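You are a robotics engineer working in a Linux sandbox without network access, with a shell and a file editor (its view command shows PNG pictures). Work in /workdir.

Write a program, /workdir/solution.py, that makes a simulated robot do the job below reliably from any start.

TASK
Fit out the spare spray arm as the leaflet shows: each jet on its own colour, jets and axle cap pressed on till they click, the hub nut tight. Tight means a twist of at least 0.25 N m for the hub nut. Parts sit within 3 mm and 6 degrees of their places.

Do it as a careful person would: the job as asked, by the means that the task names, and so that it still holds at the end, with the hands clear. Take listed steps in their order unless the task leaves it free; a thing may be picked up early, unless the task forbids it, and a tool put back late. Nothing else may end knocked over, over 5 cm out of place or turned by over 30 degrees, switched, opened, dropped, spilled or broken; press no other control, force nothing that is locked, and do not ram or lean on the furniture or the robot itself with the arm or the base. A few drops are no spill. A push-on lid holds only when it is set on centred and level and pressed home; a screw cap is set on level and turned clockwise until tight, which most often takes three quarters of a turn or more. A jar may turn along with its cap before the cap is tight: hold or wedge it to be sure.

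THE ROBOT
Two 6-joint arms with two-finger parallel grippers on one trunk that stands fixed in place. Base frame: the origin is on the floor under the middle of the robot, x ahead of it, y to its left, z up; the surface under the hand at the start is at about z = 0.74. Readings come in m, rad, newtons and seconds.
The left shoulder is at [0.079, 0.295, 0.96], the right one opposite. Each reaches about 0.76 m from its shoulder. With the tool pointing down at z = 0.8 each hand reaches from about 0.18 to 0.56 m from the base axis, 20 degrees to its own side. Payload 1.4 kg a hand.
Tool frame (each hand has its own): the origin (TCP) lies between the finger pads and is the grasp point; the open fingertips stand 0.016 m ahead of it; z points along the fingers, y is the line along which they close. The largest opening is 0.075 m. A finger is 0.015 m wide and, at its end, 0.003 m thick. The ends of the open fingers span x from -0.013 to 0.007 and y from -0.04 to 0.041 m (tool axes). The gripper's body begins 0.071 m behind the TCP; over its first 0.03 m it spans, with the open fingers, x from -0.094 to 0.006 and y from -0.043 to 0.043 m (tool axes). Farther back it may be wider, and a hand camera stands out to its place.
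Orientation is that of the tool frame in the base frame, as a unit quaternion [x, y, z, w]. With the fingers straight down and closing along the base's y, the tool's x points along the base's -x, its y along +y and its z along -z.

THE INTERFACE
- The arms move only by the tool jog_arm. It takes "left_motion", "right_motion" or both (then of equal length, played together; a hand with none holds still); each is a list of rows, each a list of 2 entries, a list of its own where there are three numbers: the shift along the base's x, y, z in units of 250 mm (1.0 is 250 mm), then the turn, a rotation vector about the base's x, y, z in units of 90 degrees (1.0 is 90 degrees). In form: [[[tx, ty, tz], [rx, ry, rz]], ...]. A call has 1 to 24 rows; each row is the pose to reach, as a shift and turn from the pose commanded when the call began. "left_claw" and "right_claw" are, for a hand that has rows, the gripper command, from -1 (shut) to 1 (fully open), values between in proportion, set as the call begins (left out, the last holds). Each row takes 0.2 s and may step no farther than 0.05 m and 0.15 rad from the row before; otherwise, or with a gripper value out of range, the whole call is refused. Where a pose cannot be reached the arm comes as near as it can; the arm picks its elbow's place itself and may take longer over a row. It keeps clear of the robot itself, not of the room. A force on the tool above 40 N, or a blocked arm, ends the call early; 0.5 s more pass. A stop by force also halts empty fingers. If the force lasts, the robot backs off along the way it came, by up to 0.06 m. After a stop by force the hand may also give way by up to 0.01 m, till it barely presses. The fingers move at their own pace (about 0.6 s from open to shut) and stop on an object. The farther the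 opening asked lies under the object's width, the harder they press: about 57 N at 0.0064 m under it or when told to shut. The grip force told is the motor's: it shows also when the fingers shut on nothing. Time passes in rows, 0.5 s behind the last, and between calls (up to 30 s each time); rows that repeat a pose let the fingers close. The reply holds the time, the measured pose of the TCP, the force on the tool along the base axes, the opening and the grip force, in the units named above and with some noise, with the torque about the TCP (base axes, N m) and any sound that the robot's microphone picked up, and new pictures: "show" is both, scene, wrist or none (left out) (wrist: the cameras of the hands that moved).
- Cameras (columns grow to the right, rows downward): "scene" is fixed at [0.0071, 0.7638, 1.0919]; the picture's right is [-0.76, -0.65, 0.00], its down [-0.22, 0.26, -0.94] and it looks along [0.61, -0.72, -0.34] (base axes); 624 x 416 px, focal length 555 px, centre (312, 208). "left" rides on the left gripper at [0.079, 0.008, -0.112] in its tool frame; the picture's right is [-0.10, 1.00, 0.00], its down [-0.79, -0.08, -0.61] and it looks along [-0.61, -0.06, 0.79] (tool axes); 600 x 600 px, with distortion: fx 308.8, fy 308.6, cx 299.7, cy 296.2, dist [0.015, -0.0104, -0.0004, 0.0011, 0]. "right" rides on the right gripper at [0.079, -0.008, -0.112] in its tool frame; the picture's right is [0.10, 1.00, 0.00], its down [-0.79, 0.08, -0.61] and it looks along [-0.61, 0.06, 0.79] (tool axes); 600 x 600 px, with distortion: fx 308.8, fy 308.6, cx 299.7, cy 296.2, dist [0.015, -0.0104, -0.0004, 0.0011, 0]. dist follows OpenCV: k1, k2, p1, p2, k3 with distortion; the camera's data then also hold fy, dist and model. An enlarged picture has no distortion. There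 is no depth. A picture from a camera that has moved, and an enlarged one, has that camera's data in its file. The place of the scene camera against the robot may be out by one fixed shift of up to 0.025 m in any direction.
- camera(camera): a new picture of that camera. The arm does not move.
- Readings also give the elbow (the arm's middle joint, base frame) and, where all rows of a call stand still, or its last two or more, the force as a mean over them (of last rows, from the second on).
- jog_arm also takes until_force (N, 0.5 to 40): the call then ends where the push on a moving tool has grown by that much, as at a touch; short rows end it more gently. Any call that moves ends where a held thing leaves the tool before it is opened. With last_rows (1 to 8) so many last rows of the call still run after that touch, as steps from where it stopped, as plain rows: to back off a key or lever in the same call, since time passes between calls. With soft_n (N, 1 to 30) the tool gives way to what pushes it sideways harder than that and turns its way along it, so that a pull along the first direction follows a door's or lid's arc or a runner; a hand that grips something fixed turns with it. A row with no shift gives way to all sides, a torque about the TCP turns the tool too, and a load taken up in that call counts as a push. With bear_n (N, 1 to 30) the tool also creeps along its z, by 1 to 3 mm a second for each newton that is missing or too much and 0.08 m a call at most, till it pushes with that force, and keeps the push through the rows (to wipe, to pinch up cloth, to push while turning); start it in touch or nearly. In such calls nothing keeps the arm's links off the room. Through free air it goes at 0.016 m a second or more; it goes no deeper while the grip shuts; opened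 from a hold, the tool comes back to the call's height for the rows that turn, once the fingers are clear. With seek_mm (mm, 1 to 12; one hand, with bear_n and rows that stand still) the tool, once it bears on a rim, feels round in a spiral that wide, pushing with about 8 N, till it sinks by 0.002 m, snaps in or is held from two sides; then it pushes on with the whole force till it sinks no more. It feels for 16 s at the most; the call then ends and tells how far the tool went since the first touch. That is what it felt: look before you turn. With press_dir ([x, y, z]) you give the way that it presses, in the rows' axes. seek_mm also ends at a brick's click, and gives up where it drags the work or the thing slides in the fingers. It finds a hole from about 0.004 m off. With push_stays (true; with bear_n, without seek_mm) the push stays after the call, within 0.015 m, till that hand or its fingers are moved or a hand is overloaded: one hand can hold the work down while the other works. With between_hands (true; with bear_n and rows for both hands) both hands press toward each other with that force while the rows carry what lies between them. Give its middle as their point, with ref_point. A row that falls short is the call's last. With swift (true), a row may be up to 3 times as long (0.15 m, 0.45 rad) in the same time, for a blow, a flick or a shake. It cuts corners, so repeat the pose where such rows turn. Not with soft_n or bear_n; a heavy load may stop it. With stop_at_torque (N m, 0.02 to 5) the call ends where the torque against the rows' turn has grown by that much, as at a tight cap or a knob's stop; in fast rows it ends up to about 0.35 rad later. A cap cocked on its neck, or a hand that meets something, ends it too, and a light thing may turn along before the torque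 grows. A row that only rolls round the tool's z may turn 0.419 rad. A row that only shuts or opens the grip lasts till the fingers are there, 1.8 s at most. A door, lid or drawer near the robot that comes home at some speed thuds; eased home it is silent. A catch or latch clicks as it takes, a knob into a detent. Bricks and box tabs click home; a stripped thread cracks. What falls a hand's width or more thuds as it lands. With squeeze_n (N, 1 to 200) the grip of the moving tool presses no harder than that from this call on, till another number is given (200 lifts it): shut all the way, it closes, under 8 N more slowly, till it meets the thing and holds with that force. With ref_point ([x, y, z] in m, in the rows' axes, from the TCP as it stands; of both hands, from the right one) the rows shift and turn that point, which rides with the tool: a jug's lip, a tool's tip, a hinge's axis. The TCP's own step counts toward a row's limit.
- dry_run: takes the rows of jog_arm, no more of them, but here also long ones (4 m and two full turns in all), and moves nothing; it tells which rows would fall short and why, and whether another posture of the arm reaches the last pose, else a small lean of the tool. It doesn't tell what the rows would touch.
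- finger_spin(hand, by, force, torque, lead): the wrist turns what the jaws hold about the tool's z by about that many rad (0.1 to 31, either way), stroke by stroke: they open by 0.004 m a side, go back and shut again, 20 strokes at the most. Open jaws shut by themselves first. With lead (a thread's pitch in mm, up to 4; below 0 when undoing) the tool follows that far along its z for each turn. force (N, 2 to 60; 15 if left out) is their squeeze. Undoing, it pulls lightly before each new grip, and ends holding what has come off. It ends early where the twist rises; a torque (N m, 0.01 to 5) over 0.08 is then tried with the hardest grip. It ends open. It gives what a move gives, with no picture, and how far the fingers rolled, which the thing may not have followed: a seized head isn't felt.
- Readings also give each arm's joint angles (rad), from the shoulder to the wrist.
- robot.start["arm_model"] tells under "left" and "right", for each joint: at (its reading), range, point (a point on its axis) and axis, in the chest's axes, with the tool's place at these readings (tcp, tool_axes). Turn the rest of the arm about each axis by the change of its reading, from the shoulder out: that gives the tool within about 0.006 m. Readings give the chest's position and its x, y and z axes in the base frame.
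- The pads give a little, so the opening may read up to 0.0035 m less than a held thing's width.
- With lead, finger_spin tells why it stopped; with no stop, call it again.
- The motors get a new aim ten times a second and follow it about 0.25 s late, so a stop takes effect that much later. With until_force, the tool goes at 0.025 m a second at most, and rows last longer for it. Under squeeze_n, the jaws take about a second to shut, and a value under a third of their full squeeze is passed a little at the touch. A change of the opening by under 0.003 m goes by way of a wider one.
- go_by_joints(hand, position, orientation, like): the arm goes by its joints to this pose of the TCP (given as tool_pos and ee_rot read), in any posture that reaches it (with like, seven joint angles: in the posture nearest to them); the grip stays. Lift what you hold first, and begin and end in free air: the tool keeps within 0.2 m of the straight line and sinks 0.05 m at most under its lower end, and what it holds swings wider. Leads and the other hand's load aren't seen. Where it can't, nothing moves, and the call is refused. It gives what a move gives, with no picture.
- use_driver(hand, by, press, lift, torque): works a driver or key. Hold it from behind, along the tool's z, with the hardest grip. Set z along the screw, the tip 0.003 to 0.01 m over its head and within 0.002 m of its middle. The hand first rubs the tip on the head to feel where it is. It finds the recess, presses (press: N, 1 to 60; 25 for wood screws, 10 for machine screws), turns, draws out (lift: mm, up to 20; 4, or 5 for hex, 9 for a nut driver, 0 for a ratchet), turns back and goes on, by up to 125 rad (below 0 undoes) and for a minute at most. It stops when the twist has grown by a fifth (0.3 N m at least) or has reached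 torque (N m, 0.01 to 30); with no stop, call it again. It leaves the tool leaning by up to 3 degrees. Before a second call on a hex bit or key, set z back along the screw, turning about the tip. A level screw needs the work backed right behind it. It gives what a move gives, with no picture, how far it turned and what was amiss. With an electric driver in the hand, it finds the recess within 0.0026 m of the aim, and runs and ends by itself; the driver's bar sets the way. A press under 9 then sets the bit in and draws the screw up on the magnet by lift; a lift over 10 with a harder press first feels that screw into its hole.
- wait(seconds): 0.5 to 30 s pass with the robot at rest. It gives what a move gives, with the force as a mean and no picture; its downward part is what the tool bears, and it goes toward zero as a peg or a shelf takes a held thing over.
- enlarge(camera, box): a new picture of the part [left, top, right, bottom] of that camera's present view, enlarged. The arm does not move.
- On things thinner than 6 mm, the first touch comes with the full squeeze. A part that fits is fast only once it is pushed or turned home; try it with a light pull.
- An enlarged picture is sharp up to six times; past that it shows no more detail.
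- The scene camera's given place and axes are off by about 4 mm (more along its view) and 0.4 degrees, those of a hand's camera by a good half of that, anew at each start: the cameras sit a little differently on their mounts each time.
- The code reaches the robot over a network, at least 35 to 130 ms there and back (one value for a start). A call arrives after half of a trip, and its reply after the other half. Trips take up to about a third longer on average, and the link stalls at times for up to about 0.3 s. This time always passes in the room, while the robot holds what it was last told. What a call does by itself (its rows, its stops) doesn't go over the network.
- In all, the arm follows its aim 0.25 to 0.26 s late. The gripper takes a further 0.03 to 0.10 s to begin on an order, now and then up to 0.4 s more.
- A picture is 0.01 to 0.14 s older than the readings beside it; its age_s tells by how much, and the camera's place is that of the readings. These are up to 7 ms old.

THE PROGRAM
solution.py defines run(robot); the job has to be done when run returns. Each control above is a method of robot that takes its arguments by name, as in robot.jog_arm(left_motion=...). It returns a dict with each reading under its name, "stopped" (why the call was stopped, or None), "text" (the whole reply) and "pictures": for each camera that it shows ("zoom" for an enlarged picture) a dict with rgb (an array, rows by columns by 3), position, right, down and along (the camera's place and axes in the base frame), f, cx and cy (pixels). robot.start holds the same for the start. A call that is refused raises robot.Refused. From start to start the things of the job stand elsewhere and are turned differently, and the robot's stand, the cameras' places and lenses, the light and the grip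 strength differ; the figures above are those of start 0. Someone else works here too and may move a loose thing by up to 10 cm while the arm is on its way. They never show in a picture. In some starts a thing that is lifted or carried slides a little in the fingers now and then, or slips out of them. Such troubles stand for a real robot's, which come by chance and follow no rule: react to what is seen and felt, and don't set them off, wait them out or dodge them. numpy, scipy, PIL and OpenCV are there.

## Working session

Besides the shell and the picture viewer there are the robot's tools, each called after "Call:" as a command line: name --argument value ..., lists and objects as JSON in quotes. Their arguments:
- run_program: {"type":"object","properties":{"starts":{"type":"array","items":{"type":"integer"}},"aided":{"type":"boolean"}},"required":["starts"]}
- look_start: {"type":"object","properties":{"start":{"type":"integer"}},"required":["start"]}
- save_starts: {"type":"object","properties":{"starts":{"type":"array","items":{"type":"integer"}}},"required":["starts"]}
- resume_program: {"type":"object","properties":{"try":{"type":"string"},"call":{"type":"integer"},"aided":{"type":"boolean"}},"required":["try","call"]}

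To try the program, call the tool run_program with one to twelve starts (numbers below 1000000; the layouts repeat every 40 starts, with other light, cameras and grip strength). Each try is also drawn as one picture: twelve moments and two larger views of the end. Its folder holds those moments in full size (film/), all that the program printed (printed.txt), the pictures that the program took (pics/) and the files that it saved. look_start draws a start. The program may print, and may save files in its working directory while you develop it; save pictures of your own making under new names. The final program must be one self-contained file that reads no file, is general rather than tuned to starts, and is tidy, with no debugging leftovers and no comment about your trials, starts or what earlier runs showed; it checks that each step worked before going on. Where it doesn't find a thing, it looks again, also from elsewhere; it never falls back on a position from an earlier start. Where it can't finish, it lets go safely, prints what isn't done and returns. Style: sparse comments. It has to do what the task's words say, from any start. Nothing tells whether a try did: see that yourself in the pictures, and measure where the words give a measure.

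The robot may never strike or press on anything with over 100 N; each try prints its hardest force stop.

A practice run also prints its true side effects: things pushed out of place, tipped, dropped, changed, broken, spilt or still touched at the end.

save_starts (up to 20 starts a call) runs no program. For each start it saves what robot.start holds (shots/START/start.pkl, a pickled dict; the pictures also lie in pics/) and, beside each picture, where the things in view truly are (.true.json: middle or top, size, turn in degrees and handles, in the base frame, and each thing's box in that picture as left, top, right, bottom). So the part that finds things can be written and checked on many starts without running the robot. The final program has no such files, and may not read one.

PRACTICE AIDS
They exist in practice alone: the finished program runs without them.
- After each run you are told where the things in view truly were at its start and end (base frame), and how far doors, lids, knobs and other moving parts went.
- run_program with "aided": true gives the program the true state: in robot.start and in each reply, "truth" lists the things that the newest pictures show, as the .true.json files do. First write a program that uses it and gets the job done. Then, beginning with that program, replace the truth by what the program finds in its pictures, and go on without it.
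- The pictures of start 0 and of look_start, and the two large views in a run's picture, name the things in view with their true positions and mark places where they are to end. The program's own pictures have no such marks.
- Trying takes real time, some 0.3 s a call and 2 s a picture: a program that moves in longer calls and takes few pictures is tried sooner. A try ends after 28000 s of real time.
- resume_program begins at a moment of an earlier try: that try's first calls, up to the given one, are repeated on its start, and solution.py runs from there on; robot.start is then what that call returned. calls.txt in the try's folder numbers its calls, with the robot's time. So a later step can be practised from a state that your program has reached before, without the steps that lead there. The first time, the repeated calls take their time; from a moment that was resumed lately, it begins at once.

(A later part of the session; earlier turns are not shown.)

```bash
cd /workdir; cat src/c_vision.py
```

```text
# ---------------------------------------------------------------- pictures

class View:
    """A hand camera's picture together with the pose of the tool that took it."""

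    def __init__(self, picture, tool, mount, gap, gains):
        self.raw = picture["rgb"]
        self.balance(gains)
        self.size = np.array(self.rgb.shape[1::-1])
        self.focal = np.array([picture["f"], picture.get("fy", picture["f"])])
        self.centre = np.array([picture["cx"], picture["cy"]])
        self.dist = np.array(picture.get("dist", np.zeros(5)), float)
        self.gap = gap
        self.mount = mount
        self.set_tool(tool)
        self.hidden = np.zeros(self.rgb.shape[:2], np.uint8)
        root = np.array([(-94, 0, -68), (10, 0, -68), (10, 34, -58)]) * MM
        for sign in 1, -1:
            for piece in FINGER[:5], np.vstack([FINGER[[0, 4, 5]], root]):
                self.hide((piece + [0, gap / 2, 0]) * [1, sign, 1] @ tool[1].T + tool[0], 1.5 * MM)
        self.hide(grid([-0.096, 0.012], [-0.045, 0.045], [-0.064, -0.14]) @ tool[1].T + tool[0], MM)

    def balance(self, gains):
        self.rgb = np.minimum(self.raw * np.float32(gains), 255)

    def set_tool(self, tool):
        self.tool = tool
        self.pos, self.rot = tool[0] + tool[1] @ self.mount[0], tool[1] @ self.mount[1]

    def depth(self, points):
        return (points - self.pos) @ self.rot[:, 2]

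    def scale(self, points):
        """Pixels per metre."""
        return self.focal[0] / np.maximum(self.depth(points), 0.01)

    def project(self, points):
        c = (points - self.pos) @ self.rot
        z = np.maximum(c[..., 2], 0.005)
        x, y = c[..., 0] / z, c[..., 1] / z
        r = np.minimum(x * x + y * y, 2.5)
        k1, k2, p1, p2, k3 = self.dist
        gain = 1 + r * (k1 + r * (k2 + r * k3)) + 2 * (p1 * y + p2 * x).clip(-0.1, 0.1)
        return np.stack([x * gain + p2 * r, y * gain + p1 * r], -1) * self.focal + self.centre

    def on_level(self, pixels, z):
        lens = np.array([[self.focal[0], 0, self.centre[0]], [0, self.focal[1], self.centre[1]], [0, 0, 1]])
        flat = cv2.undistortPoints(np.asarray(pixels, float).reshape(-1, 1, 2), lens, self.dist)[:, 0]
        rays = np.c_[flat, np.ones(len(flat))] @ self.rot.T
        return self.pos + rays * ((z - self.pos[2]) / np.minimum(rays[:, 2:], -1e-3))

    def footprint(self, cell):
        """Grid lines over the part of the table that is seen steeply enough."""
        pixels = grid(*[np.linspace(4, size - 5, 20) for size in self.size])
        points = self.on_level(pixels, TABLE)
        points = np.vstack([points[self.sees(points)], self.pos, self.pos + 0.02])
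        return [np.arange(low, high, cell) for low, high in zip(points.min(0), points.max(0))][:2]

    def from_above(self, xs, ys, z):
        """The picture laid on a level grid, and where it is valid."""
        points = grid(xs, ys, [z]).reshape(len(xs), len(ys), 3)
        return self.sample(self.project(points)), self.sees(points)

    def sees(self, points):
        distance = norm(points - self.pos, axis=-1)
        return (self.shows(self.project(points)) & (self.depth(points) > 0.55 * distance) & ~behind_plate(points, self.pos)
                & (self.pos[2] - points[..., 2] > 0.8 * distance * np.minimum(1, distance / 0.8)))

    def hide(self, points, margin):
        hull = cv2.convexHull(np.round(self.project(points)).astype(np.int32))
        cv2.fillConvexPoly(self.hidden, hull, 1)
        cv2.polylines(self.hidden, [hull], True, 1, 1 + int(2 * margin * self.scale(points.mean(0))))

    def hide_part(self, shape, pos, axis):
        """Masks a part but for what shows through its bore."""
        before = self.hidden.copy()
        self.hide(shape.hull(pos, axis), MM)
        if shape.bore > 5 * MM:
            through = np.ones_like(before)
            for z in 0, shape.height:
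                rim = self.project(circle(shape.bore - 0.8 * MM, z, 24)[0] @ swing(UP, axis).T + pos)
                through &= cv2.fillConvexPoly(0 * before, np.round(rim).astype(np.int32), 1)
            self.hidden = np.where(through, before, self.hidden)

    def without(self, hulls, margin):
        """A copy of the view in which these point hulls are masked."""
        view = copy(self)
        view.hidden = self.hidden.copy()
        for hull in hulls:
            if self.depth(hull).min() > 0.03:
                view.hide(hull, margin)
        return view

    def shows(self, pixels):
        inside = ((pixels > 2) & (pixels < self.size - 3)).all(-1)
        at = np.clip(np.round(pixels), 0, self.size - 1).astype(int)
        return inside & (self.hidden[at[..., 1], at[..., 0]] == 0)

    def sample(self, pixels):
        at = np.clip(pixels, -9, 9999).astype(np.float32).reshape(-1, *pixels.shape[-2:])
        got = cv2.remap(self.rgb, at, None, cv2.INTER_LINEAR, borderMode=cv2.BORDER_REPLICATE)
        return got.reshape(*pixels.shape[:-1], 3)

    def edge_normals(self, points, tangents):
        pixels = self.project(points)
        along = unit(self.project(points + 1e-4 * tangents) - pixels)
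        return pixels, np.c_[-along[:, 1], along[:, 0]]

    def contrast(self, inner, outer, tints):
        """Edge strength, about 1 for a faint edge; where a tint is given, the drop of that tint outward."""
        plain = norm(inner - outer, axis=-1) / (0.25 * np.sqrt((inner + outer).sum(-1) + 120))
        if tints is None:
            return plain
        return np.where(tints.any(1)[:, None], ((inner - outer) * tints[:, None]).sum(-1) / 10, plain)

    def try_shifts(self, points, tangents, tints, doubt, skin=None, kind=None):
        """Shifts across the view, and how well edges and a coloured skin lie on the picture with each."""
        pixels, normals = self.edge_normals(points, tangents)
        scale = np.median(self.scale(points))
        reach = max(3, doubt * scale)
        step = max(1.0, reach / 12)
        shifts = grid(*[np.arange(-int(reach / step), int(reach / step) + 1) * step] * 2)
        at = pixels[:, None] + shifts
        side = normals[:, None] * step
        strength = self.contrast(self.sample(at - side), self.sample(at + side), tints)
        scores = (np.sqrt(strength.clip(0, 12)) * self.shows(at)).mean(0)
        if kind:
            at = self.project(skin)[:, None] + shifts
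            scores *= 0.2 + (likeness(self.sample(at), kind) * self.shows(at)).mean(0)
        return shifts @ self.rot[:, :2].T / scale, scores * (1 - 0.08 * (norm(shifts, axis=1) / reach) ** 2)

    def edge_offsets(self, pixels, normals, tints, reach):
        """How far along each normal the best edge lies, and its strength."""
        steps = np.arange(-reach - 2.5, reach + 2.51, 0.5)
        strip = gaussian_filter1d(self.sample(pixels[:, None] + steps[:, None] * normals[:, None]), 1, axis=1)
        strength = self.contrast(strip[:, 3:-5], strip[:, 5:-3], tints)
        steps = steps[4:-4]
        mid, before, after = strength[:, 1:-1], strength[:, :-2], strength[:, 2:]
        peaks = np.where((mid > before) & (mid >= after), mid, 0)
        pick = np.arange(len(pixels)), (peaks / (1 + (steps[1:-1] / reach) ** 2)).argmax(1)
        bend = np.minimum(before[pick] - 2 * mid[pick] + after[pick], -1e-6)
        return steps[1:-1][pick[1]] + np.clip(0.25 * (before[pick] - after[pick]) / bend, -1, 1), peaks[pick]


class Fit:
    """A rigid model laid on the edges of a view; spread is the doubt in its turn and position along axes."""

    def __init__(self, view, model, pos, rot, spread, reaches, start=None, blur=0.35, axes=np.eye(3)):
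        axes = np.kron(np.eye(2), axes)
        prior = axes / np.square(spread) @ axes.T
        self.pos, self.rot = start or (pos, rot)
        for reach in reaches:
            points, tangents, tints = model((view.pos - self.pos) @ self.rot)
            self.points = points @ self.rot.T + self.pos
            pixels, normals = view.edge_normals(self.points, tangents @ self.rot.T)
            offsets, strength = view.edge_offsets(pixels, normals, tints, reach)
            self.shown = view.shows(pixels)
            trust = np.clip(strength - 0.5, 0, 1) * self.shown
            slope = np.stack([((view.project(self.points + e) - pixels) * normals).sum(1)
                              for e in np.eye(3) * 1e-5], 1) * 1e5
            jacobian = np.c_[np.cross(self.points - self.pos, slope), slope]
            away = np.r_[turn_of(self.rot @ rot.T), self.pos - pos]
            width, misfit = max(blur, reach / 4), offsets
            for _ in range(5):
                weights = trust / (1 + (misfit / width) ** 2) / (3 * width) ** 2
                self.covariance = np.linalg.inv(jacobian.T * weights @ jacobian + prior)
                step = self.covariance @ (jacobian.T @ (weights * offsets) - prior @ away)
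                misfit = offsets - jacobian @ step
            self.pos, self.rot = self.pos + step[3:], turn(step[:3]) @ self.rot
        self.agrees = (trust > 0.3) & (np.abs(misfit) < 2.2 * width)
        self.support = self.agrees.sum() / max(self.shown.sum(), 1)


def fit_part(view, kind, pos, axis, doubt, spread, post=0.0, axes=np.eye(3)):
    """Looks for a part within doubt of pos; quality tells how well outline and colour agree."""
    shape, rot, scale = SHAPES[kind], swing(UP, axis), view.scale(pos)
    eye = (view.pos - pos) @ rot
    points, tangents, skin = (p @ rot.T for p in (*shape.edges(eye, post), shape.skin(eye)))
    deep = min(doubt, 3 * spread[5])
    depths = np.linspace(-deep, deep, 1 + 2 * int(deep * scale * shape.radius / view.depth(pos) / 2))
    trials = []
    for at in pos + unit(pos - view.pos) * (depths - depths.mean())[:, None]:
        shifts, scores = view.try_shifts(points + at, tangents, None, doubt, skin + at, kind)
        scores *= (np.abs((at + shifts - pos) @ axes) / spread[3:] < 4).all(1)
        trials.append((scores.max(), at + shifts[scores.argmax()]))
    start = max(trials, key=lambda t: t[0])[1]
    fine = max(1.5, (0.45 * MM + shape.rough) * scale)
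    fit = Fit(view, lambda eye: (*shape.edges(eye, post), None), pos, rot, spread,
              (fine + 0.7 * MM * scale, fine + 0.3 * MM * scale, fine, fine), (start, rot),
              max(0.45, shape.rough * scale), axes)
    fit.colour, fit.distinct = looks(view, kind, fit.pos, fit.rot)
    over_own_colour = shape is JET and pos[2] > TABLE + DECK - 3 * MM
    fit.quality = fit.colour * (fit.support if over_own_colour else (0.3 + 0.7 * fit.support) * fit.distinct)
    return fit


def looks(view, kind, pos, rot):
    """How far a part's place has its colour, and how far it differs from what lies around it, from 0 to 1."""
    shape = SHAPES[kind]
    skin = view.project(shape.skin((view.pos - pos) @ rot) @ rot.T + pos)
    hull, ways = view.project(shape.hull(pos, rot[:, 2])), circle(1, 0, 32)[0][:, :2]
    outline, step = hull[(hull @ ways.T).argmax(0)], ways * (1.2 + 1.2 * MM * view.scale(pos))
    shown = view.shows(outline + step) & view.shows(outline - step)
    if shown.sum() < 8 or not view.shows(skin).any():
        return 0.0, 0.0
    inner, outer = view.sample(outline - step)[shown], view.sample(outline + step)[shown]
    differs = 1 - likeness(outer, kind)
    if kind in ("seal", "bush", "nut", "cap"):
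        differs = ramp(norm(np.log((inner + 8) / (outer + 8)), axis=1), 0.08, 0.25)
    colour = likeness(view.sample(skin)[view.shows(skin)], kind).mean()
    enough = 0.4 if view.scale(pos) > 3500 else 0.6
    return ramp(colour, 0.05, enough) * min(1, 0.5 + shown.mean()), ramp(differs.mean(), 0.3, 0.9)


def best_of(fits, least):
    best = max(fits, key=lambda fit: fit.quality)
    return best if best.quality > least else None


def resting_part(view, kind, middle, levels, axis=UP):
    """A loose part near middle, upright on one of the levels or toppled on the last, or None; axis is tried first."""
    def toppled(axis):
        pos = middle - axis * shape.height / 2
        pos[2] += levels[-1] - shape.hull(pos, axis)[:, 2].min()
        fit = fit_part(view, kind, pos, axis, 0.006, [0.15 if axis[2] > -0.99 else 0.005] * 3 + [0.02, 0.02, 0.002])
        fit.quality -= 0.08
        return fit

    shape, fits = SHAPES[kind], []
    as_known = [] if axis is UP else [toppled(axis)]
    if as_known and as_known[0].quality > 0.82:
        return as_known[0]
    for doubt in 0.012, 0.004:
        fits += [fit_part(view, kind, np.r_[middle[:2], z], UP, doubt, [0.005] * 3 + [0.02, 0.02, 0.003],
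                          max(z - levels[-1], 0) * shape.reversible) for z in levels]
        upright = best_of(fits, 0.3)
        if upright is None:
            break
        if upright.quality > 0.9:
            return upright
        middle = upright.pos
    fits += as_known + [toppled(about_z(heading) @ [np.sin(tilt), 0, np.cos(tilt)])
                        for tilt, heading in grid(shape.tilts, np.arange(0, 360, 30)) * DEG]
    if not shape.reversible:
        fits.append(toppled(-UP))
    for fit in fits:
        hovering = np.abs(shape.hull(fit.pos, fit.rot[:, 2])[:, 2].min() - levels).min()
        fit.quality -= 0.08 * ramp(hovering, 0.002, 0.006)
    return best_of(fits, 0.58)


def held_part(view, kind, pos, axis):
    """A part between the fingers, which may have slid or swung there, or None. In their shade colour counts for little."""
    def attempt(angle, doubt, spread):
        swung = turn(view.tool[1][:, 1] * angle) @ axis
        fit = fit_part(view, kind, pos + (axis - swung) * SHAPES[kind].height / 2, swung, doubt, spread, axes=view.tool[1])
        fit.quality = fit.support * (0.7 + 0.3 * fit.colour) - 0.06 * abs(angle)
        return fit

    fits = [attempt(0, 0.004, [0.015, 0.05, 0.015, 0.003, 0.0003, 0.003])]
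    if fits[0].quality < 0.85:
        fits += [attempt(angle, 0.008, [0.04, 0.1, 0.04, 0.004, 0.0003, 0.004]) for angle in np.arange(-36, 37, 12) * DEG]
    return best_of(fits, 0.5)


def part_on_post(view, kind, seat, travel):
    """A part that is on a post, at most travel above its seat, or None."""
    fits = [fit_part(view, kind, seat + UP * rise, UP, 0.002, [0.03] * 3 + [0.0005, 0.0005, 0.004], 0.03)
            for rise in np.arange(0, travel + 0.002, 0.003)]
    for fit in fits:
        fit.quality *= norm((fit.pos - seat)[:2]) < 0.003 and fit.pos[2] > seat[2] - 0.004
    return best_of(fits, 0.6)


def arm_edges(eye, seats):
    """The coloured rings, the dark mouths of bare stubs and hub, and the parts that are on."""
    filled = [seat for seat in seats if seat.filled]
    edges = []
    if all(seat.kind != "nut" for seat in filled):
        edges.append((*circle(MOUTH_RADIUS, HUB_TOP, 40), HUB, TINTS["dark"]))
    for seat in seats:
        if seat.shape is JET:
            toward = np.arctan2(*(eye[:2] - seat.xy)[::-1])
            edges.append((*circle(RING_RADIUS, DECK, toward + np.linspace(-2.1, 2.1, 28)), seat.xy, TINTS[seat.kind]))
            edges.append((*circle(DOT_RADIUS, STUB_TOP, 0 if seat.filled else 12), seat.xy, TINTS["dark"]))
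        if seat.filled and seat.kind != "nut":
            points, tangents = seat.shape.edges(eye - np.r_[seat.xy, seat.level], 0.03)
            every = 1 + len(points) // int(3 * seat.shape.radius / MM)
            edges.append((points[::every] + seat.level * UP, tangents[::every], seat.xy, (0, 0, 0)))
    points, tangents, tints = (np.vstack(e) for e in zip(*[(p + np.r_[xy, 0], t, 0 * p + tint)
                                                          for p, t, xy, tint in edges]))
    seen = np.ones(len(points), bool)
    for seat in filled:
        near = norm(points[:, :2] - seat.xy, axis=1) < 4 * seat.shape.radius
        seen[near] &= ~seat.shape.covers(points[near] - np.r_[seat.xy, seat.level], eye - np.r_[seat.xy, seat.level])
    for xy, radius, top in POSTS:
        seen &= ~behind_post(points - np.r_[xy, 0], eye - np.r_[xy, 0], radius, top - MM)
    return points[seen], tangents[seen], tints[seen]


def fit_arm(view, pos, rot, seats, tilt_doubt, doubt=6 * MM):
    """The spray arm near a known pose, or None."""
    model = arm_edges((view.pos - pos) @ rot, seats)
    points, tangents, tints = model[0] @ rot.T + pos, model[1] @ rot.T, model[2]
    shown = view.shows(view.project(points))
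    if shown.sum() < 45:
        return None
    shifts, scores = view.try_shifts(points[shown], tangents[shown], tints[shown], doubt)
    fit = Fit(view, lambda eye: model, pos, rot, [tilt_doubt] * 2 + [0.06] + [0.02] * 3,
              (6, 5, 4, 2.5, 1.5, 1.5), (pos + shifts[scores.argmax()], rot))
    return fit if fit.agrees.sum() >= 40 and fit.support > 0.5 else None


def camera_shift(views):
    """How far a hand camera sits off its given place, from the outline of the open fingers."""
    points, tangents = [], []
    for sign in 1, -1:
        corners = (FINGER + [0, views[0].gap / 2, 0]) * [1, sign, 1]
        for a, b, count in zip(corners, corners[1:], (14, 5, 2, 10, 12)):
            t = (np.arange(count)[:, None] + 1) / (count + 1)
            points.append(a + t * (b - a))
            tangents.append(unit(b - a) + 0 * t)
    points, tangents = np.vstack(points), np.vstack(tangents)
    found = []
    for view in views:
        pos, rot = view.tool
        hidden, view.hidden = view.hidden, 0 * view.hidden
        trials = []
        for at in pos + view.rot[:, 2] * np.arange(-10, 11, 2)[:, None] * MM:
            shifts, scores = view.try_shifts(points @ rot.T + at, tangents @ rot.T, None, 5.5 * MM)
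            trials.append((scores.max(), at + shifts[scores.argmax()]))
        start = max(trials, key=lambda t: t[0])[1]
        fit = Fit(view, lambda eye: (points, tangents, None), pos, rot, [1e-5] * 3 + [0.004] * 3,
                  (4, 2.5, 1.5, 1.5), (start, rot))
        found.append((pos - fit.pos) @ rot)
        view.hidden = hidden
    return np.median(found, axis=0)


def ramp(values, zero, one):
    return np.clip((values - zero) / (one - zero), 0, 1)


def likeness(rgb, kind):
    """How well colours suit a kind of thing, from 0 to 1."""
    black = kind in ("seal", "cap")  # these take on the hue of what they mirror
    logs = np.log(rgb + (40 if black else 8))
    red, yellow, light = logs[..., 0] - logs[..., 1], logs[..., 1] - logs[..., 2], logs.max(-1)
    glare = ramp(light, 5.42, 5.54)
    if kind == "red jet":
        return ramp(red - yellow, 0.28, 0.5) * ramp(red, 0.5, 0.7)
    if kind == "blue jet":
        return ramp(-yellow - red, 0.35, 0.7) * ramp(-yellow, 0.1, 0.3)
    if kind == "yellow jet":
        return ramp(yellow - red, 0.35, 0.55) * ramp(yellow - 2.2 * red, 0, 0.2) * ramp(red, -0.2, -0.1)
    if kind == "washer":
        return ramp(yellow, 0.5, 0.65) * ramp(red - 0.3 * yellow + 0.15 * glare, -0.02, 0.1) * ramp(light, 4.3, 4.8)
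    if kind == "disc":
        return ramp(-red, 0.2, 0.45) * ramp(yellow, 0, 0.2)
    if kind == "bush":
        return ramp(red, 0.24, 0.14) * ramp(yellow + 0.06 * glare, -0.03, 0.04) * ramp(yellow, 0.45, 0.3) * ramp(light, 4.4, 4.95)
    if kind == "wood":
        return ramp(red, 0.2, 0.3) * ramp(red - yellow, 0.45, 0.3) * ramp(red - yellow, -0.15, -0.05)
    grey = ramp(np.abs(red), 0.26, 0.14) * ramp(np.abs(yellow), 0.32, 0.2)
    if kind == "nut":
        return grey * ramp(light, 5.5, 5.2)
    if black:
        return grey * ramp(light, 5.05, 4.6)
    return grey


def body_colours(view, pos, rot):
    pixels = view.project(grid([-0.01, 0.01], np.arange(-0.2, 0.201, 0.01), [DECK]) @ rot.T + pos)
    return view.sample(pixels)[view.shows(pixels)]


def white_balance(views, arm):
    """Gains that give the spray arm's body its slightly bluish grey."""
    colours = np.vstack([body_colours(view, *arm) for view in views]) + 8
    gains = [0.97, 1, 1.05] / np.median(colours / colours[:, 1:2], axis=0)
    return np.minimum(gains / gains.min(), 1.4)


def spot_rings(view):
    """Kinds and places, as complex numbers, of coloured rings and jets on a grey ground."""
    kinds, grey = sorted(set(STUB_KINDS)), likeness(view.rgb, "grey")
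    tints = cv2.GaussianBlur(np.log(view.rgb + 40) @ np.float32([TINTS[kind] for kind in kinds]).T, (0, 0), 0.7)
    lines = cv2.morphologyEx(tints, cv2.MORPH_TOPHAT, np.ones((7, 7)))
    for i, kind in enumerate(kinds):
        mask = (lines[..., i] >= lines.max(-1).clip(0.13)) | (likeness(view.rgb, kind) > 0.15)
        mask = cv2.dilate(np.uint8(mask & (view.hidden == 0)), np.ones((5, 5)))
        for x, y, w, h, _ in cv2.connectedComponentsWithStats(mask)[2][1:]:
            at = view.on_level([x + w / 2 - 0.5, y + h / 2 - 0.5], TABLE + DECK)[0]
            ground = grey[max(0, y - 3):y + h + 3, max(0, x - 3):x + w + 3]
            if 0.01 < (max(w, h) - 4) / view.scale(at) < 0.045 and ground.mean() > 0.25:
                yield kind, complex(at[0], at[1])


def spot_arm(view, seats):
    """The spray arm anywhere in a view, found by the pattern of its rings, or None."""
    spots = list(spot_rings(view))
    places = np.array([place for _, place in spots])
    suits = np.array([[kind == wanted for kind, _ in spots] for wanted in STUB_KINDS])
    model, pairs = STUBS[:, 0] + 1j * STUBS[:, 1], np.argwhere(suits)
    guesses = []
    for i, a in pairs:
        for j, b in pairs[pairs[:, 0] > i]:
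            gain = (places[a] - places[b]) / (model[i] - model[j])
            if 0.82 < abs(gain) < 1.2:
                origin = places[a] - gain * model[i]
                misses = np.where(suits, np.abs((origin + gain * model)[:, None] - places), 1).min(1)
                guesses.append((np.maximum(0, 1 - (misses / 0.012) ** 2).sum() - 2 * abs(abs(gain) - 1), origin, gain))
    fits = []
    for score, origin, gain in sorted(guesses, key=lambda guess: -guess[0])[:8]:
        deck = view.pos + (np.array([origin.real, origin.imag, TABLE + DECK]) - view.pos) / abs(gain)
        fit = score > 2.4 and fit_arm(view, deck - DECK * UP, about_z(np.angle(gain)), seats, 0.06)
        if fit and fit.agrees.sum() > 90 and fit.support > 0.75:
            if (likeness(body_colours(view, fit.pos, fit.rot), "grey") - 0.5).sum() > 0:
                fits.append(fit)
    return max(fits, key=lambda fit: fit.agrees.sum() * fit.support, default=None)


def spot_parts(view, allowed, wanted):
    """Kinds and places of round things of the right size and colour; the wanted kind need not look round."""
    cell = 2 * MM
    xs, ys = view.footprint(cell)
    ways = circle(1, 0, 16)[0][:, :2]
    rims, layers = [], [view.from_above(xs, ys, TABLE + level * MM) for level in (2, 9, 16)]
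    for top, valid in layers:
        gx, gy = np.gradient(cv2.GaussianBlur(np.log(top + 16), (0, 0), 0.6), axis=(0, 1))
        xx, xy, yy = (gx * gx).sum(-1), (gx * gy).sum(-1), (gy * gy).sum(-1)
        slopes = np.sqrt(np.abs([c * c * xx + 2 * c * s * xy + s * s * yy for c, s in ways[:8].tolist()]))
        edges = np.sqrt(ramp(slopes - np.roll(slopes, 4, 0), 0.025, 0.3)) * valid
        rims.append(np.array([cv2.dilate(e, np.ones((3, 3))) for e in edges]))
    rims = np.max(rims, axis=0)
    distance = norm(grid(*[np.arange(-19, 20)] * 2), axis=1).reshape(39, 39) * cell
    zone = allowed(grid(xs, ys)).reshape(len(xs), len(ys))
    for kind, shape in SHAPES.items():
        outline = np.mean([np.roll(rims[i % 8], -np.round(way * (shape.radius - 0.5 * MM) / cell).astype(int), (0, 1))
                           for i, way in enumerate(ways)], axis=0)
        face = (distance < shape.radius - 2 * MM) & (distance > shape.bore + MM)
        around = (distance > shape.radius + 4 * MM) & (distance < shape.radius + 10 * MM)
        top, valid = layers[2 if shape.reversible else 1]
        suits = cv2.filter2D(likeness(top, kind) * valid, -1, face / face.sum() - 0.4 * around / around.sum())
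        score = cv2.GaussianBlur((outline + 0.4 * (kind == wanted)) * suits, (0, 0), 0.8) * zone
        peaks = np.argwhere((score > 0.22) & (score == cv2.dilate(score, np.ones((11, 11)))))
        for i, j in sorted(peaks, key=lambda p: -score[tuple(p)])[:4]:
            yield kind, np.array([xs[i], ys[j]])
```

```bash
cd /workdir; cat src/d_bench.py
```

```text
# ---------------------------------------------------------------- the bench

CELL = 2 * MM
MAP_X, MAP_Y = np.arange(0, 0.95, CELL), np.arange(-0.85, 0.85, CELL)
TRAY_HALF, TRAY_ROUNDING, TRAY_WALL = np.array([0.15, 0.08]), 10 * MM, 3 * MM
TRAY_RIM, TRAY_FLOOR, PEDESTAL = 15 * MM, 4 * MM, 12 * MM
ARM_OUTLINE = np.array([(-15, -213), (15, -213), (29, 0), (15, 213), (-15, 213), (-29, 0)]) * MM


def cells(points):
    at = np.round((points[..., :2] - [MAP_X[0], MAP_Y[0]]) / CELL).astype(int)
    return at[..., 0].clip(0, len(MAP_X) - 1), at[..., 1].clip(0, len(MAP_Y) - 1)


def paint(heights, points, height):
    """Raises a map to height under the hull of the points."""
    hull = cv2.convexHull(np.stack(cells(points)[::-1], 1).astype(np.int32))
    np.maximum(heights, cv2.fillConvexPoly(0 * heights, hull, float(height)), out=heights)


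def disc_kernel(radius):
    return cv2.getStructuringElement(cv2.MORPH_ELLIPSE, (2 * round(radius / CELL) + 1,) * 2)


def placed(outline, pose, z=0.0):
    return np.c_[outline, np.full(len(outline), z)] @ pose[1].T + pose[0]


def tray_corners(grow):
    return (TRAY_HALF + grow) * [(1, 1), (-1, 1), (-1, -1), (1, -1)]


def outside_tray(points, tray):
    beyond = np.abs((points[..., :2] - tray[0][:2]) @ tray[1][:2, :2]) - TRAY_HALF + TRAY_ROUNDING
    return norm(beyond.clip(0), axis=-1) + beyond.max(-1).clip(max=0) - TRAY_ROUNDING


def tray_edges(grow=0.0):
    corners, t = tray_corners(grow), np.linspace(0.1, 0.9, 16)[:, None, None]
    sides = np.roll(corners, -1, 0) - corners
    flat = np.zeros(3), np.eye(3)
    return (placed((corners + t * sides).reshape(-1, 2), flat, TRAY_RIM - MM),
            placed(unit(sides + 0 * t).reshape(-1, 2), flat), np.tile(TINTS["tray"], (64, 1)))


class Part:
    """A loose part: where its foot is, which way its axis points, and how sure the sighting was."""

    def __init__(self, kind, pos, axis=UP, weight=1.0):
        self.kind, self.shape, self.pos, self.axis, self.weight = kind, SHAPES[kind], pos, axis, weight
        self.scale = self.regrips = 0
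        self.width = self.shape.width

    def middle(self):
        return self.pos + self.axis * self.shape.height / 2

    def hull(self):
        return self.shape.hull(self.pos, self.axis)

    def grip_spot(self, roll=0.0):
        """Where the fingers' lowest corner goes for a grip."""
        if self.axis is UP:
            return self.pos + UP * (max(abs(np.sin(roll)) * (self.width / 2 + 2 * MM), self.shape.bite + MM) + MM if roll else self.shape.bite)
        return np.r_[self.middle()[:2], max(self.hull()[:, 2].min() + 2 * MM, self.middle()[2] - 6 * MM)]

    def grip_pose(self, stance):
        return grip_pose(self.grip_spot(stance.roll), *stance)

    def overlaps(self, other):
        return norm((self.middle() - other.middle())[:2]) < 0.9 * (self.shape.radius + other.shape.radius)


class Seat:
    """A place on the spray arm. A part's foot goes on at height top, slides to stop and ends at foot."""

    def __init__(self, kind, xy, top, foot, thread=0):
        self.kind, self.shape, self.xy, self.top = kind, SHAPES[kind], xy, top
        self.foot, self.stop = foot * MM, (foot + thread) * MM
        self.level = self.stop
        self.clicks = kind == "cap" or self.shape is JET
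        self.tried = self.clicked = self.filled = self.done = False

    def point(self, arm, z):
        return arm[0] + arm[1] @ np.r_[self.xy, z]


class Room:
    """A height map, and tray walls that the fingers must not straddle, for judging how closely a hand passes."""

    def __init__(self, heights, walls=()):
        self.heights, self.walls = heights, walls
        self.margins = [(TABLE + cv2.dilate(heights + margin * MM * (heights > 6 * MM), disc_kernel(margin * MM)), weight)
                        for margin, weight in ((0, 6), (2, 1.5), (4, 0.4), (8, 0.1), (16, 0.02))]

    def cost(self, points):
        at = cells(points)
        cost = sum(weight * np.clip((tops[at] - points[..., 2]).max(-1) / MM, 0, 5) for tops, weight in self.margins)
        for tray, inside in self.walls:
            aside = -outside_tray(points, tray) - TRAY_WALL if inside else outside_tray(points, tray)
            clear = np.maximum(aside, points[..., 2] - TABLE - TRAY_RIM).min(-1)
            cost += np.interp(clear / MM, [-20, -2, 0, 1.5, 3, 7], [80, 12, 5, 2, 0.7, 0])
        return cost

    def level_under(self, points):
        """How high the lowest of the points should pass there."""
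        above = points[:, 2] - points[:, 2].min()
        return np.clip((self.margins[-1][0][cells(points)] - above).max(), TABLE + 0.036, TABLE + 0.078)


class Bench:
    """What is known of the things on the table."""

    def __init__(self, calibration):
        self.calibration = calibration
        self.seats = [Seat(kind, xy, STUB_TOP, 18) for kind, xy in zip(STUB_KINDS, STUBS)] + [
            Seat("seal", HUB, HUB_TOP, 20), Seat("bush", HUB, HUB_TOP, 26), Seat("nut", HUB, HUB_TOP, 38, 9),
            Seat("washer", AXLE, AXLE_TOP, 18), Seat("disc", AXLE, AXLE_TOP, 23), Seat("cap", AXLE, AXLE_TOP, 38)]
        self.parts, self.refuted, self.trays = [], [], []
        self.clutter = np.zeros((len(MAP_X), len(MAP_Y)), np.float32)
        self.bare = self.crowded = self.clutter > 0

    def chart(self, views):
        """Maps the bare wood, the trays, the other things in the way and the parts."""
        self.bare, seen = self.bare & False, self.bare & False
        for view in views:
            top, valid = view.from_above(MAP_X, MAP_Y, TABLE)
            self.bare |= valid & (cv2.blur(likeness(top, "wood"), (3, 3)) > 0.6)
            seen |= valid
        self.trays = [tray for tray in (self.find_tray(seen, side) for side in (1, -1)) if tray]
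        for view in views:
            self.refit_trays(view)
        known = self.bare.astype(np.float32)
        for tray in self.trays:
            paint(known, placed(tray_corners(0.008), tray), 1)
        arm = self.calibration.arm_pose()
        paint(known, placed(ARM_OUTLINE * [1.5, 1.03], arm), 1)
        self.clutter[:], self.parts = 0, []
        other = cv2.morphologyEx((known == 0).astype(np.uint8), cv2.MORPH_OPEN, disc_kernel(0.012))
        depth = cv2.distanceTransform(other, cv2.DIST_L2, 5) * CELL
        self.crowded = cv2.dilate((depth > 0.04).astype(np.uint8), disc_kernel(0.03)) > 0
        sightings = [part for view in views for part in self.sightings(view)]
        for part in sightings:
            same = [p for p in sightings if p.kind == part.kind and p.overlaps(part)]
            best = max(same, key=lambda p: p.weight * p.scale)
            self.parts.append(Part(part.kind, best.pos, UP, sum(sorted(p.weight for p in same)[-2:]) / 2))
        self.thin_out()
        # Behind the spray arm stand the leaflet and the wall; elsewhere lie only low things.
        tallest = np.where(MAP_X > arm[0][0] + 0.13, 0.3, 0.06)[:, None]
        self.clutter[:] = np.minimum(0.02 + 2 * depth, tallest) * other
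        for part in self.parts:
            if part.weight > 0.45:
                self.clear_under(part)

    def clear_under(self, part):
        own = 0 * self.clutter
        paint(own, part.middle() + circle(part.shape.radius + 0.008, 0, 12)[0], 1)
        self.clutter *= 1 - own

    def find_tray(self, seen, side):
        evidence = np.where(self.bare, -1.0, seen)
        arm = self.calibration.arm_pose()[0]
        places = grid(np.arange(-0.2, 0.15, 0.004), side * np.arange(0.2, 0.52, 0.004), [0]) + arm
        best = 0.9, None
        for yaw in np.arange(-30, 31, 2) * DEG:
            inner, outer = (evidence[cells(places[:, None] + tray_edges(grow)[0] @ about_z(yaw).T)].mean(1)
                            for grow in (-0.009, 0.005))
            score = inner - outer
            best = max(best, (score.max(), (places[score.argmax()], about_z(yaw))), key=lambda t: t[0])
        return best[1]

    def refit_trays(self, view):
        for i, (pos, rot) in enumerate(self.trays):
            reach = 6 * MM * min(view.scale(pos), 1800)
            fit = Fit(view, lambda eye: tray_edges(), pos, rot, [1e-5, 1e-5, 0.03, 0.005, 0.005, 1e-5],
                      (reach + 2, reach / 2 + 1.5, 2.5, 2), blur=0.7)
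            if fit.agrees.sum() > 15 and fit.support > 0.6:
                self.trays[i] = fit.pos, fit.rot

    def in_tray(self, pos):
        return any(outside_tray(pos, tray) < 0 for tray in self.trays)

    def walls_near(self, part):
        """The trays with a wall close to a part, and whether it lies inside them."""
        gaps = [outside_tray(part.middle(), tray) for tray in self.trays]
        return [(tray, gap < 0) for tray, gap in zip(self.trays, gaps) if abs(gap) < part.shape.radius + 0.03]

    def walls_before(self, view, pos):
        """Point hulls of the pieces of tray wall that may hide a part's foot."""
        for origin, rot in self.trays:
            at, eye = ((point[:2] - origin[:2]) @ rot[:2, :2] for point in (pos, view.pos))
            for axis, sign in grid([0, 1], [1, -1]):
                wall = sign * (TRAY_HALF[axis] - TRAY_WALL / 2)
                if (at[axis] - wall) * (eye[axis] - wall) < 0 and abs(at[axis] - wall) < 0.05:
                    spans = list(np.clip(at + [[-0.05], [0.05]], -TRAY_HALF, TRAY_HALF).T)
                    spans[axis] = wall - TRAY_WALL / 2, wall + TRAY_WALL / 2
                    yield grid(*spans, [TRAY_FLOOR, TRAY_RIM]) @ rot.T + origin

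    def within_deck(self, pos):
        deck = np.float32(placed(ARM_OUTLINE, self.calibration.arm_pose())[:, :2])
        return cv2.pointPolygonTest(deck, pos[:2].tolist(), True)

    def floor(self, pos):
        return TABLE + (DECK if self.within_deck(pos) > 0 else TRAY_FLOOR * self.in_tray(pos))

    def rests(self, kind, pos):
        """The heights at which a part's foot may rest there, the likeliest first."""
        return [TABLE + PEDESTAL] * (kind in ("seal", "washer") and self.in_tray(pos)) + [self.floor(pos)]

    def fixtures(self):
        """Point hulls of what stands up from the spray arm."""
        arm = self.calibration.arm_pose()
        hulls = [seat.shape.hull(seat.point(arm, seat.level), UP) for seat in self.seats if seat.filled]
        posts = [(xy, RING_RADIUS, DECK) for xy in STUBS] + [(xy, 4 * MM, STUB_TOP) for xy in STUBS]
        for xy, radius, top in *posts, *POSTS, (HUB, 23 * MM, 20 * MM):
            hulls.append(np.vstack([placed(circle(radius, 0, 12)[0][:, :2] + xy, arm, z) for z in (DECK, top)]))
        return hulls

    def find_resting(self, view, kind, middle, axis=UP):
        within = self.within_deck(middle)
        levels = [TABLE + DECK * (within <= 0)] * (abs(within) < 0.02) + self.rests(kind, middle)
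        fit = resting_part(view.without(self.walls_before(view, middle), MM), kind, middle, levels, axis)
        return fit and Part(kind, fit.pos, UP if fit.rot[2, 2] > np.cos(8 * DEG) else fit.rot[:, 2], fit.quality**2)

    def mistaken(self, view, part):
        """Whether a doubtful part is more like another kind of its size."""
        rivals = (self.find_resting(view, kind, part.middle()) for kind, shape in SHAPES.items()
                  if kind != part.kind and abs(shape.radius - part.shape.radius) < MM)
        return part.weight < 0.75 and any(rival and rival.weight > part.weight for rival in rivals)

    def sightings(self, view, wanted=None):
        """The loose parts in a view; the wanted kind is found however it lies."""
        view, parts = view.without(self.fixtures(), 3 * MM), []
        for kind, xy in spot_parts(view, lambda xy: ~self.crowded[cells(xy)] & (xy[:, 0] > PLATE_HALF[0]), wanted):
            foot = np.r_[xy, self.rests(kind, xy)[0]]
            fit = fit_part(view.without(self.walls_before(view, foot), 0), kind, foot, UP, 0.009, [0.01] * 5 + [0.002],
                           foot[2] - self.floor(xy))
            part = Part(kind, fit.pos, UP, fit.quality**2)
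            if kind == wanted and fit.quality < 0.75:
                part = self.find_resting(view, kind, foot) or part
            if part.weight > 0.2:
                part.scale = view.scale(fit.pos) * fit.shown.mean() ** 2
                part.weight /= (1 + 0.6 * (self.clutter[cells(part.middle())] > 0)
                                + sum(other.kind == kind and other.overlaps(part) for other in self.refuted))
                parts.append(part)
        return parts

    def refute(self, part):
        self.parts.remove(part)
        self.refuted.append(part)

    def still_wanted(self, kind):
        return sum(seat.kind == kind and not seat.filled for seat in self.seats)

    def scan(self, view, wanted):
        """Brings the trays and parts up to date with a new view."""
        self.refit_trays(view)
        fresh = sorted(self.sightings(view, wanted), key=lambda p: -p.weight)
        for part in self.parts:
            same = [p for p in fresh if p.kind == part.kind and norm(p.middle() - part.middle()) < 0.018]
            fresh = [p for p in fresh if p not in same]
            in_plain_view = view.sees(part.middle() + circle(part.shape.radius + 0.008, 0, 12)[0]).all()
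            if same and in_plain_view and view.scale(part.pos) > 900:
                part.pos = part.pos + (same[0].middle() - part.middle()) * [1, 1, 0]
                part.weight = max(part.weight, 0.8 * same[0].weight)
            elif not same and in_plain_view and view.scale(part.pos) > 900:
                part.weight *= 0.5
        for part in fresh:
            part.weight *= 0.8 * min(1, part.scale / 900)
        self.parts += fresh
        self.thin_out()

    def thin_out(self):
        """Of sightings in one place only the likeliest stays; a ring outranks what shows in its bore."""
        def rank(part):
            return -part.weight * (0.7 if part.kind == "cap" else 1) * (1 if self.still_wanted(part.kind) else 0.2)

        kept = []
        for part in sorted(self.parts, key=rank):
            if part.weight > 0.12 and not any(part.overlaps(other) for other in kept):
                kept.append(part)
        self.parts = kept

    def heights(self, without=None, rim=TRAY_RIM):
        heights = self.clutter.copy()
        for tray in self.trays:
            outer, inner = placed(tray_corners(0), tray), placed(tray_corners(-0.005), tray)
            paint(heights, inner, TRAY_FLOOR)
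            for i in range(4):
                paint(heights, np.vstack([outer[[i - 1, i]], inner[[i - 1, i]]]), rim)
        hulls = [part.hull() for part in self.parts if part is not without and part.weight > 0.3]
        for hull in hulls + self.fixtures() + [placed(ARM_OUTLINE, self.calibration.arm_pose(), DECK)]:
            paint(heights, hull, hull[:, 2].max() - TABLE)
        return heights

    def room(self):
        return Room(self.heights())

    def room_round(self, part):
        walls = self.walls_near(part)
        return Room(self.heights(part, 0 if walls else TRAY_RIM), walls)

    def room_at(self, seat):
        """The room without the seat's own post and what lies under the seat."""
        heights = self.heights()
        own = 0 * heights
        paint(own, seat.point(self.calibration.arm_pose(), 0) + circle(0.03, 0, 24)[0], 1)
        paint(own, placed(ARM_OUTLINE * 1.1, self.calibration.arm_pose()), 0.5)
        return Room(np.where((own == 1) | (own > 0) & (heights < DECK + MM), 0, heights))

    def free_spots(self, hands, without=None):
        """Bare places between the trays for setting a part down, the best first."""
        free = (self.heights(without) == 0) & self.bare
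        space = cv2.distanceTransform(free.astype(np.uint8), cv2.DIST_L2, 5) * CELL
        spots = grid(np.arange(-0.15, 0.13, 0.01), np.arange(-0.26, 0.261, 0.01), [0]) + self.calibration.arm_pose()[0]
        spots = spots[(space[cells(spots)] > 0.03) & (spots[:, 0] > 0.26)]
        costs = -3 * np.minimum(space[cells(spots)], 0.065)
        for hand in hands:
            costs += np.abs(hand.distance(spots) - 0.38) ** 2 * 4
        best = []
        for spot in spots[np.argsort(costs)]:
            if len(best) < 6 and all(norm(spot - other) > 0.04 for other in best):
                best.append(spot)
        return best
```

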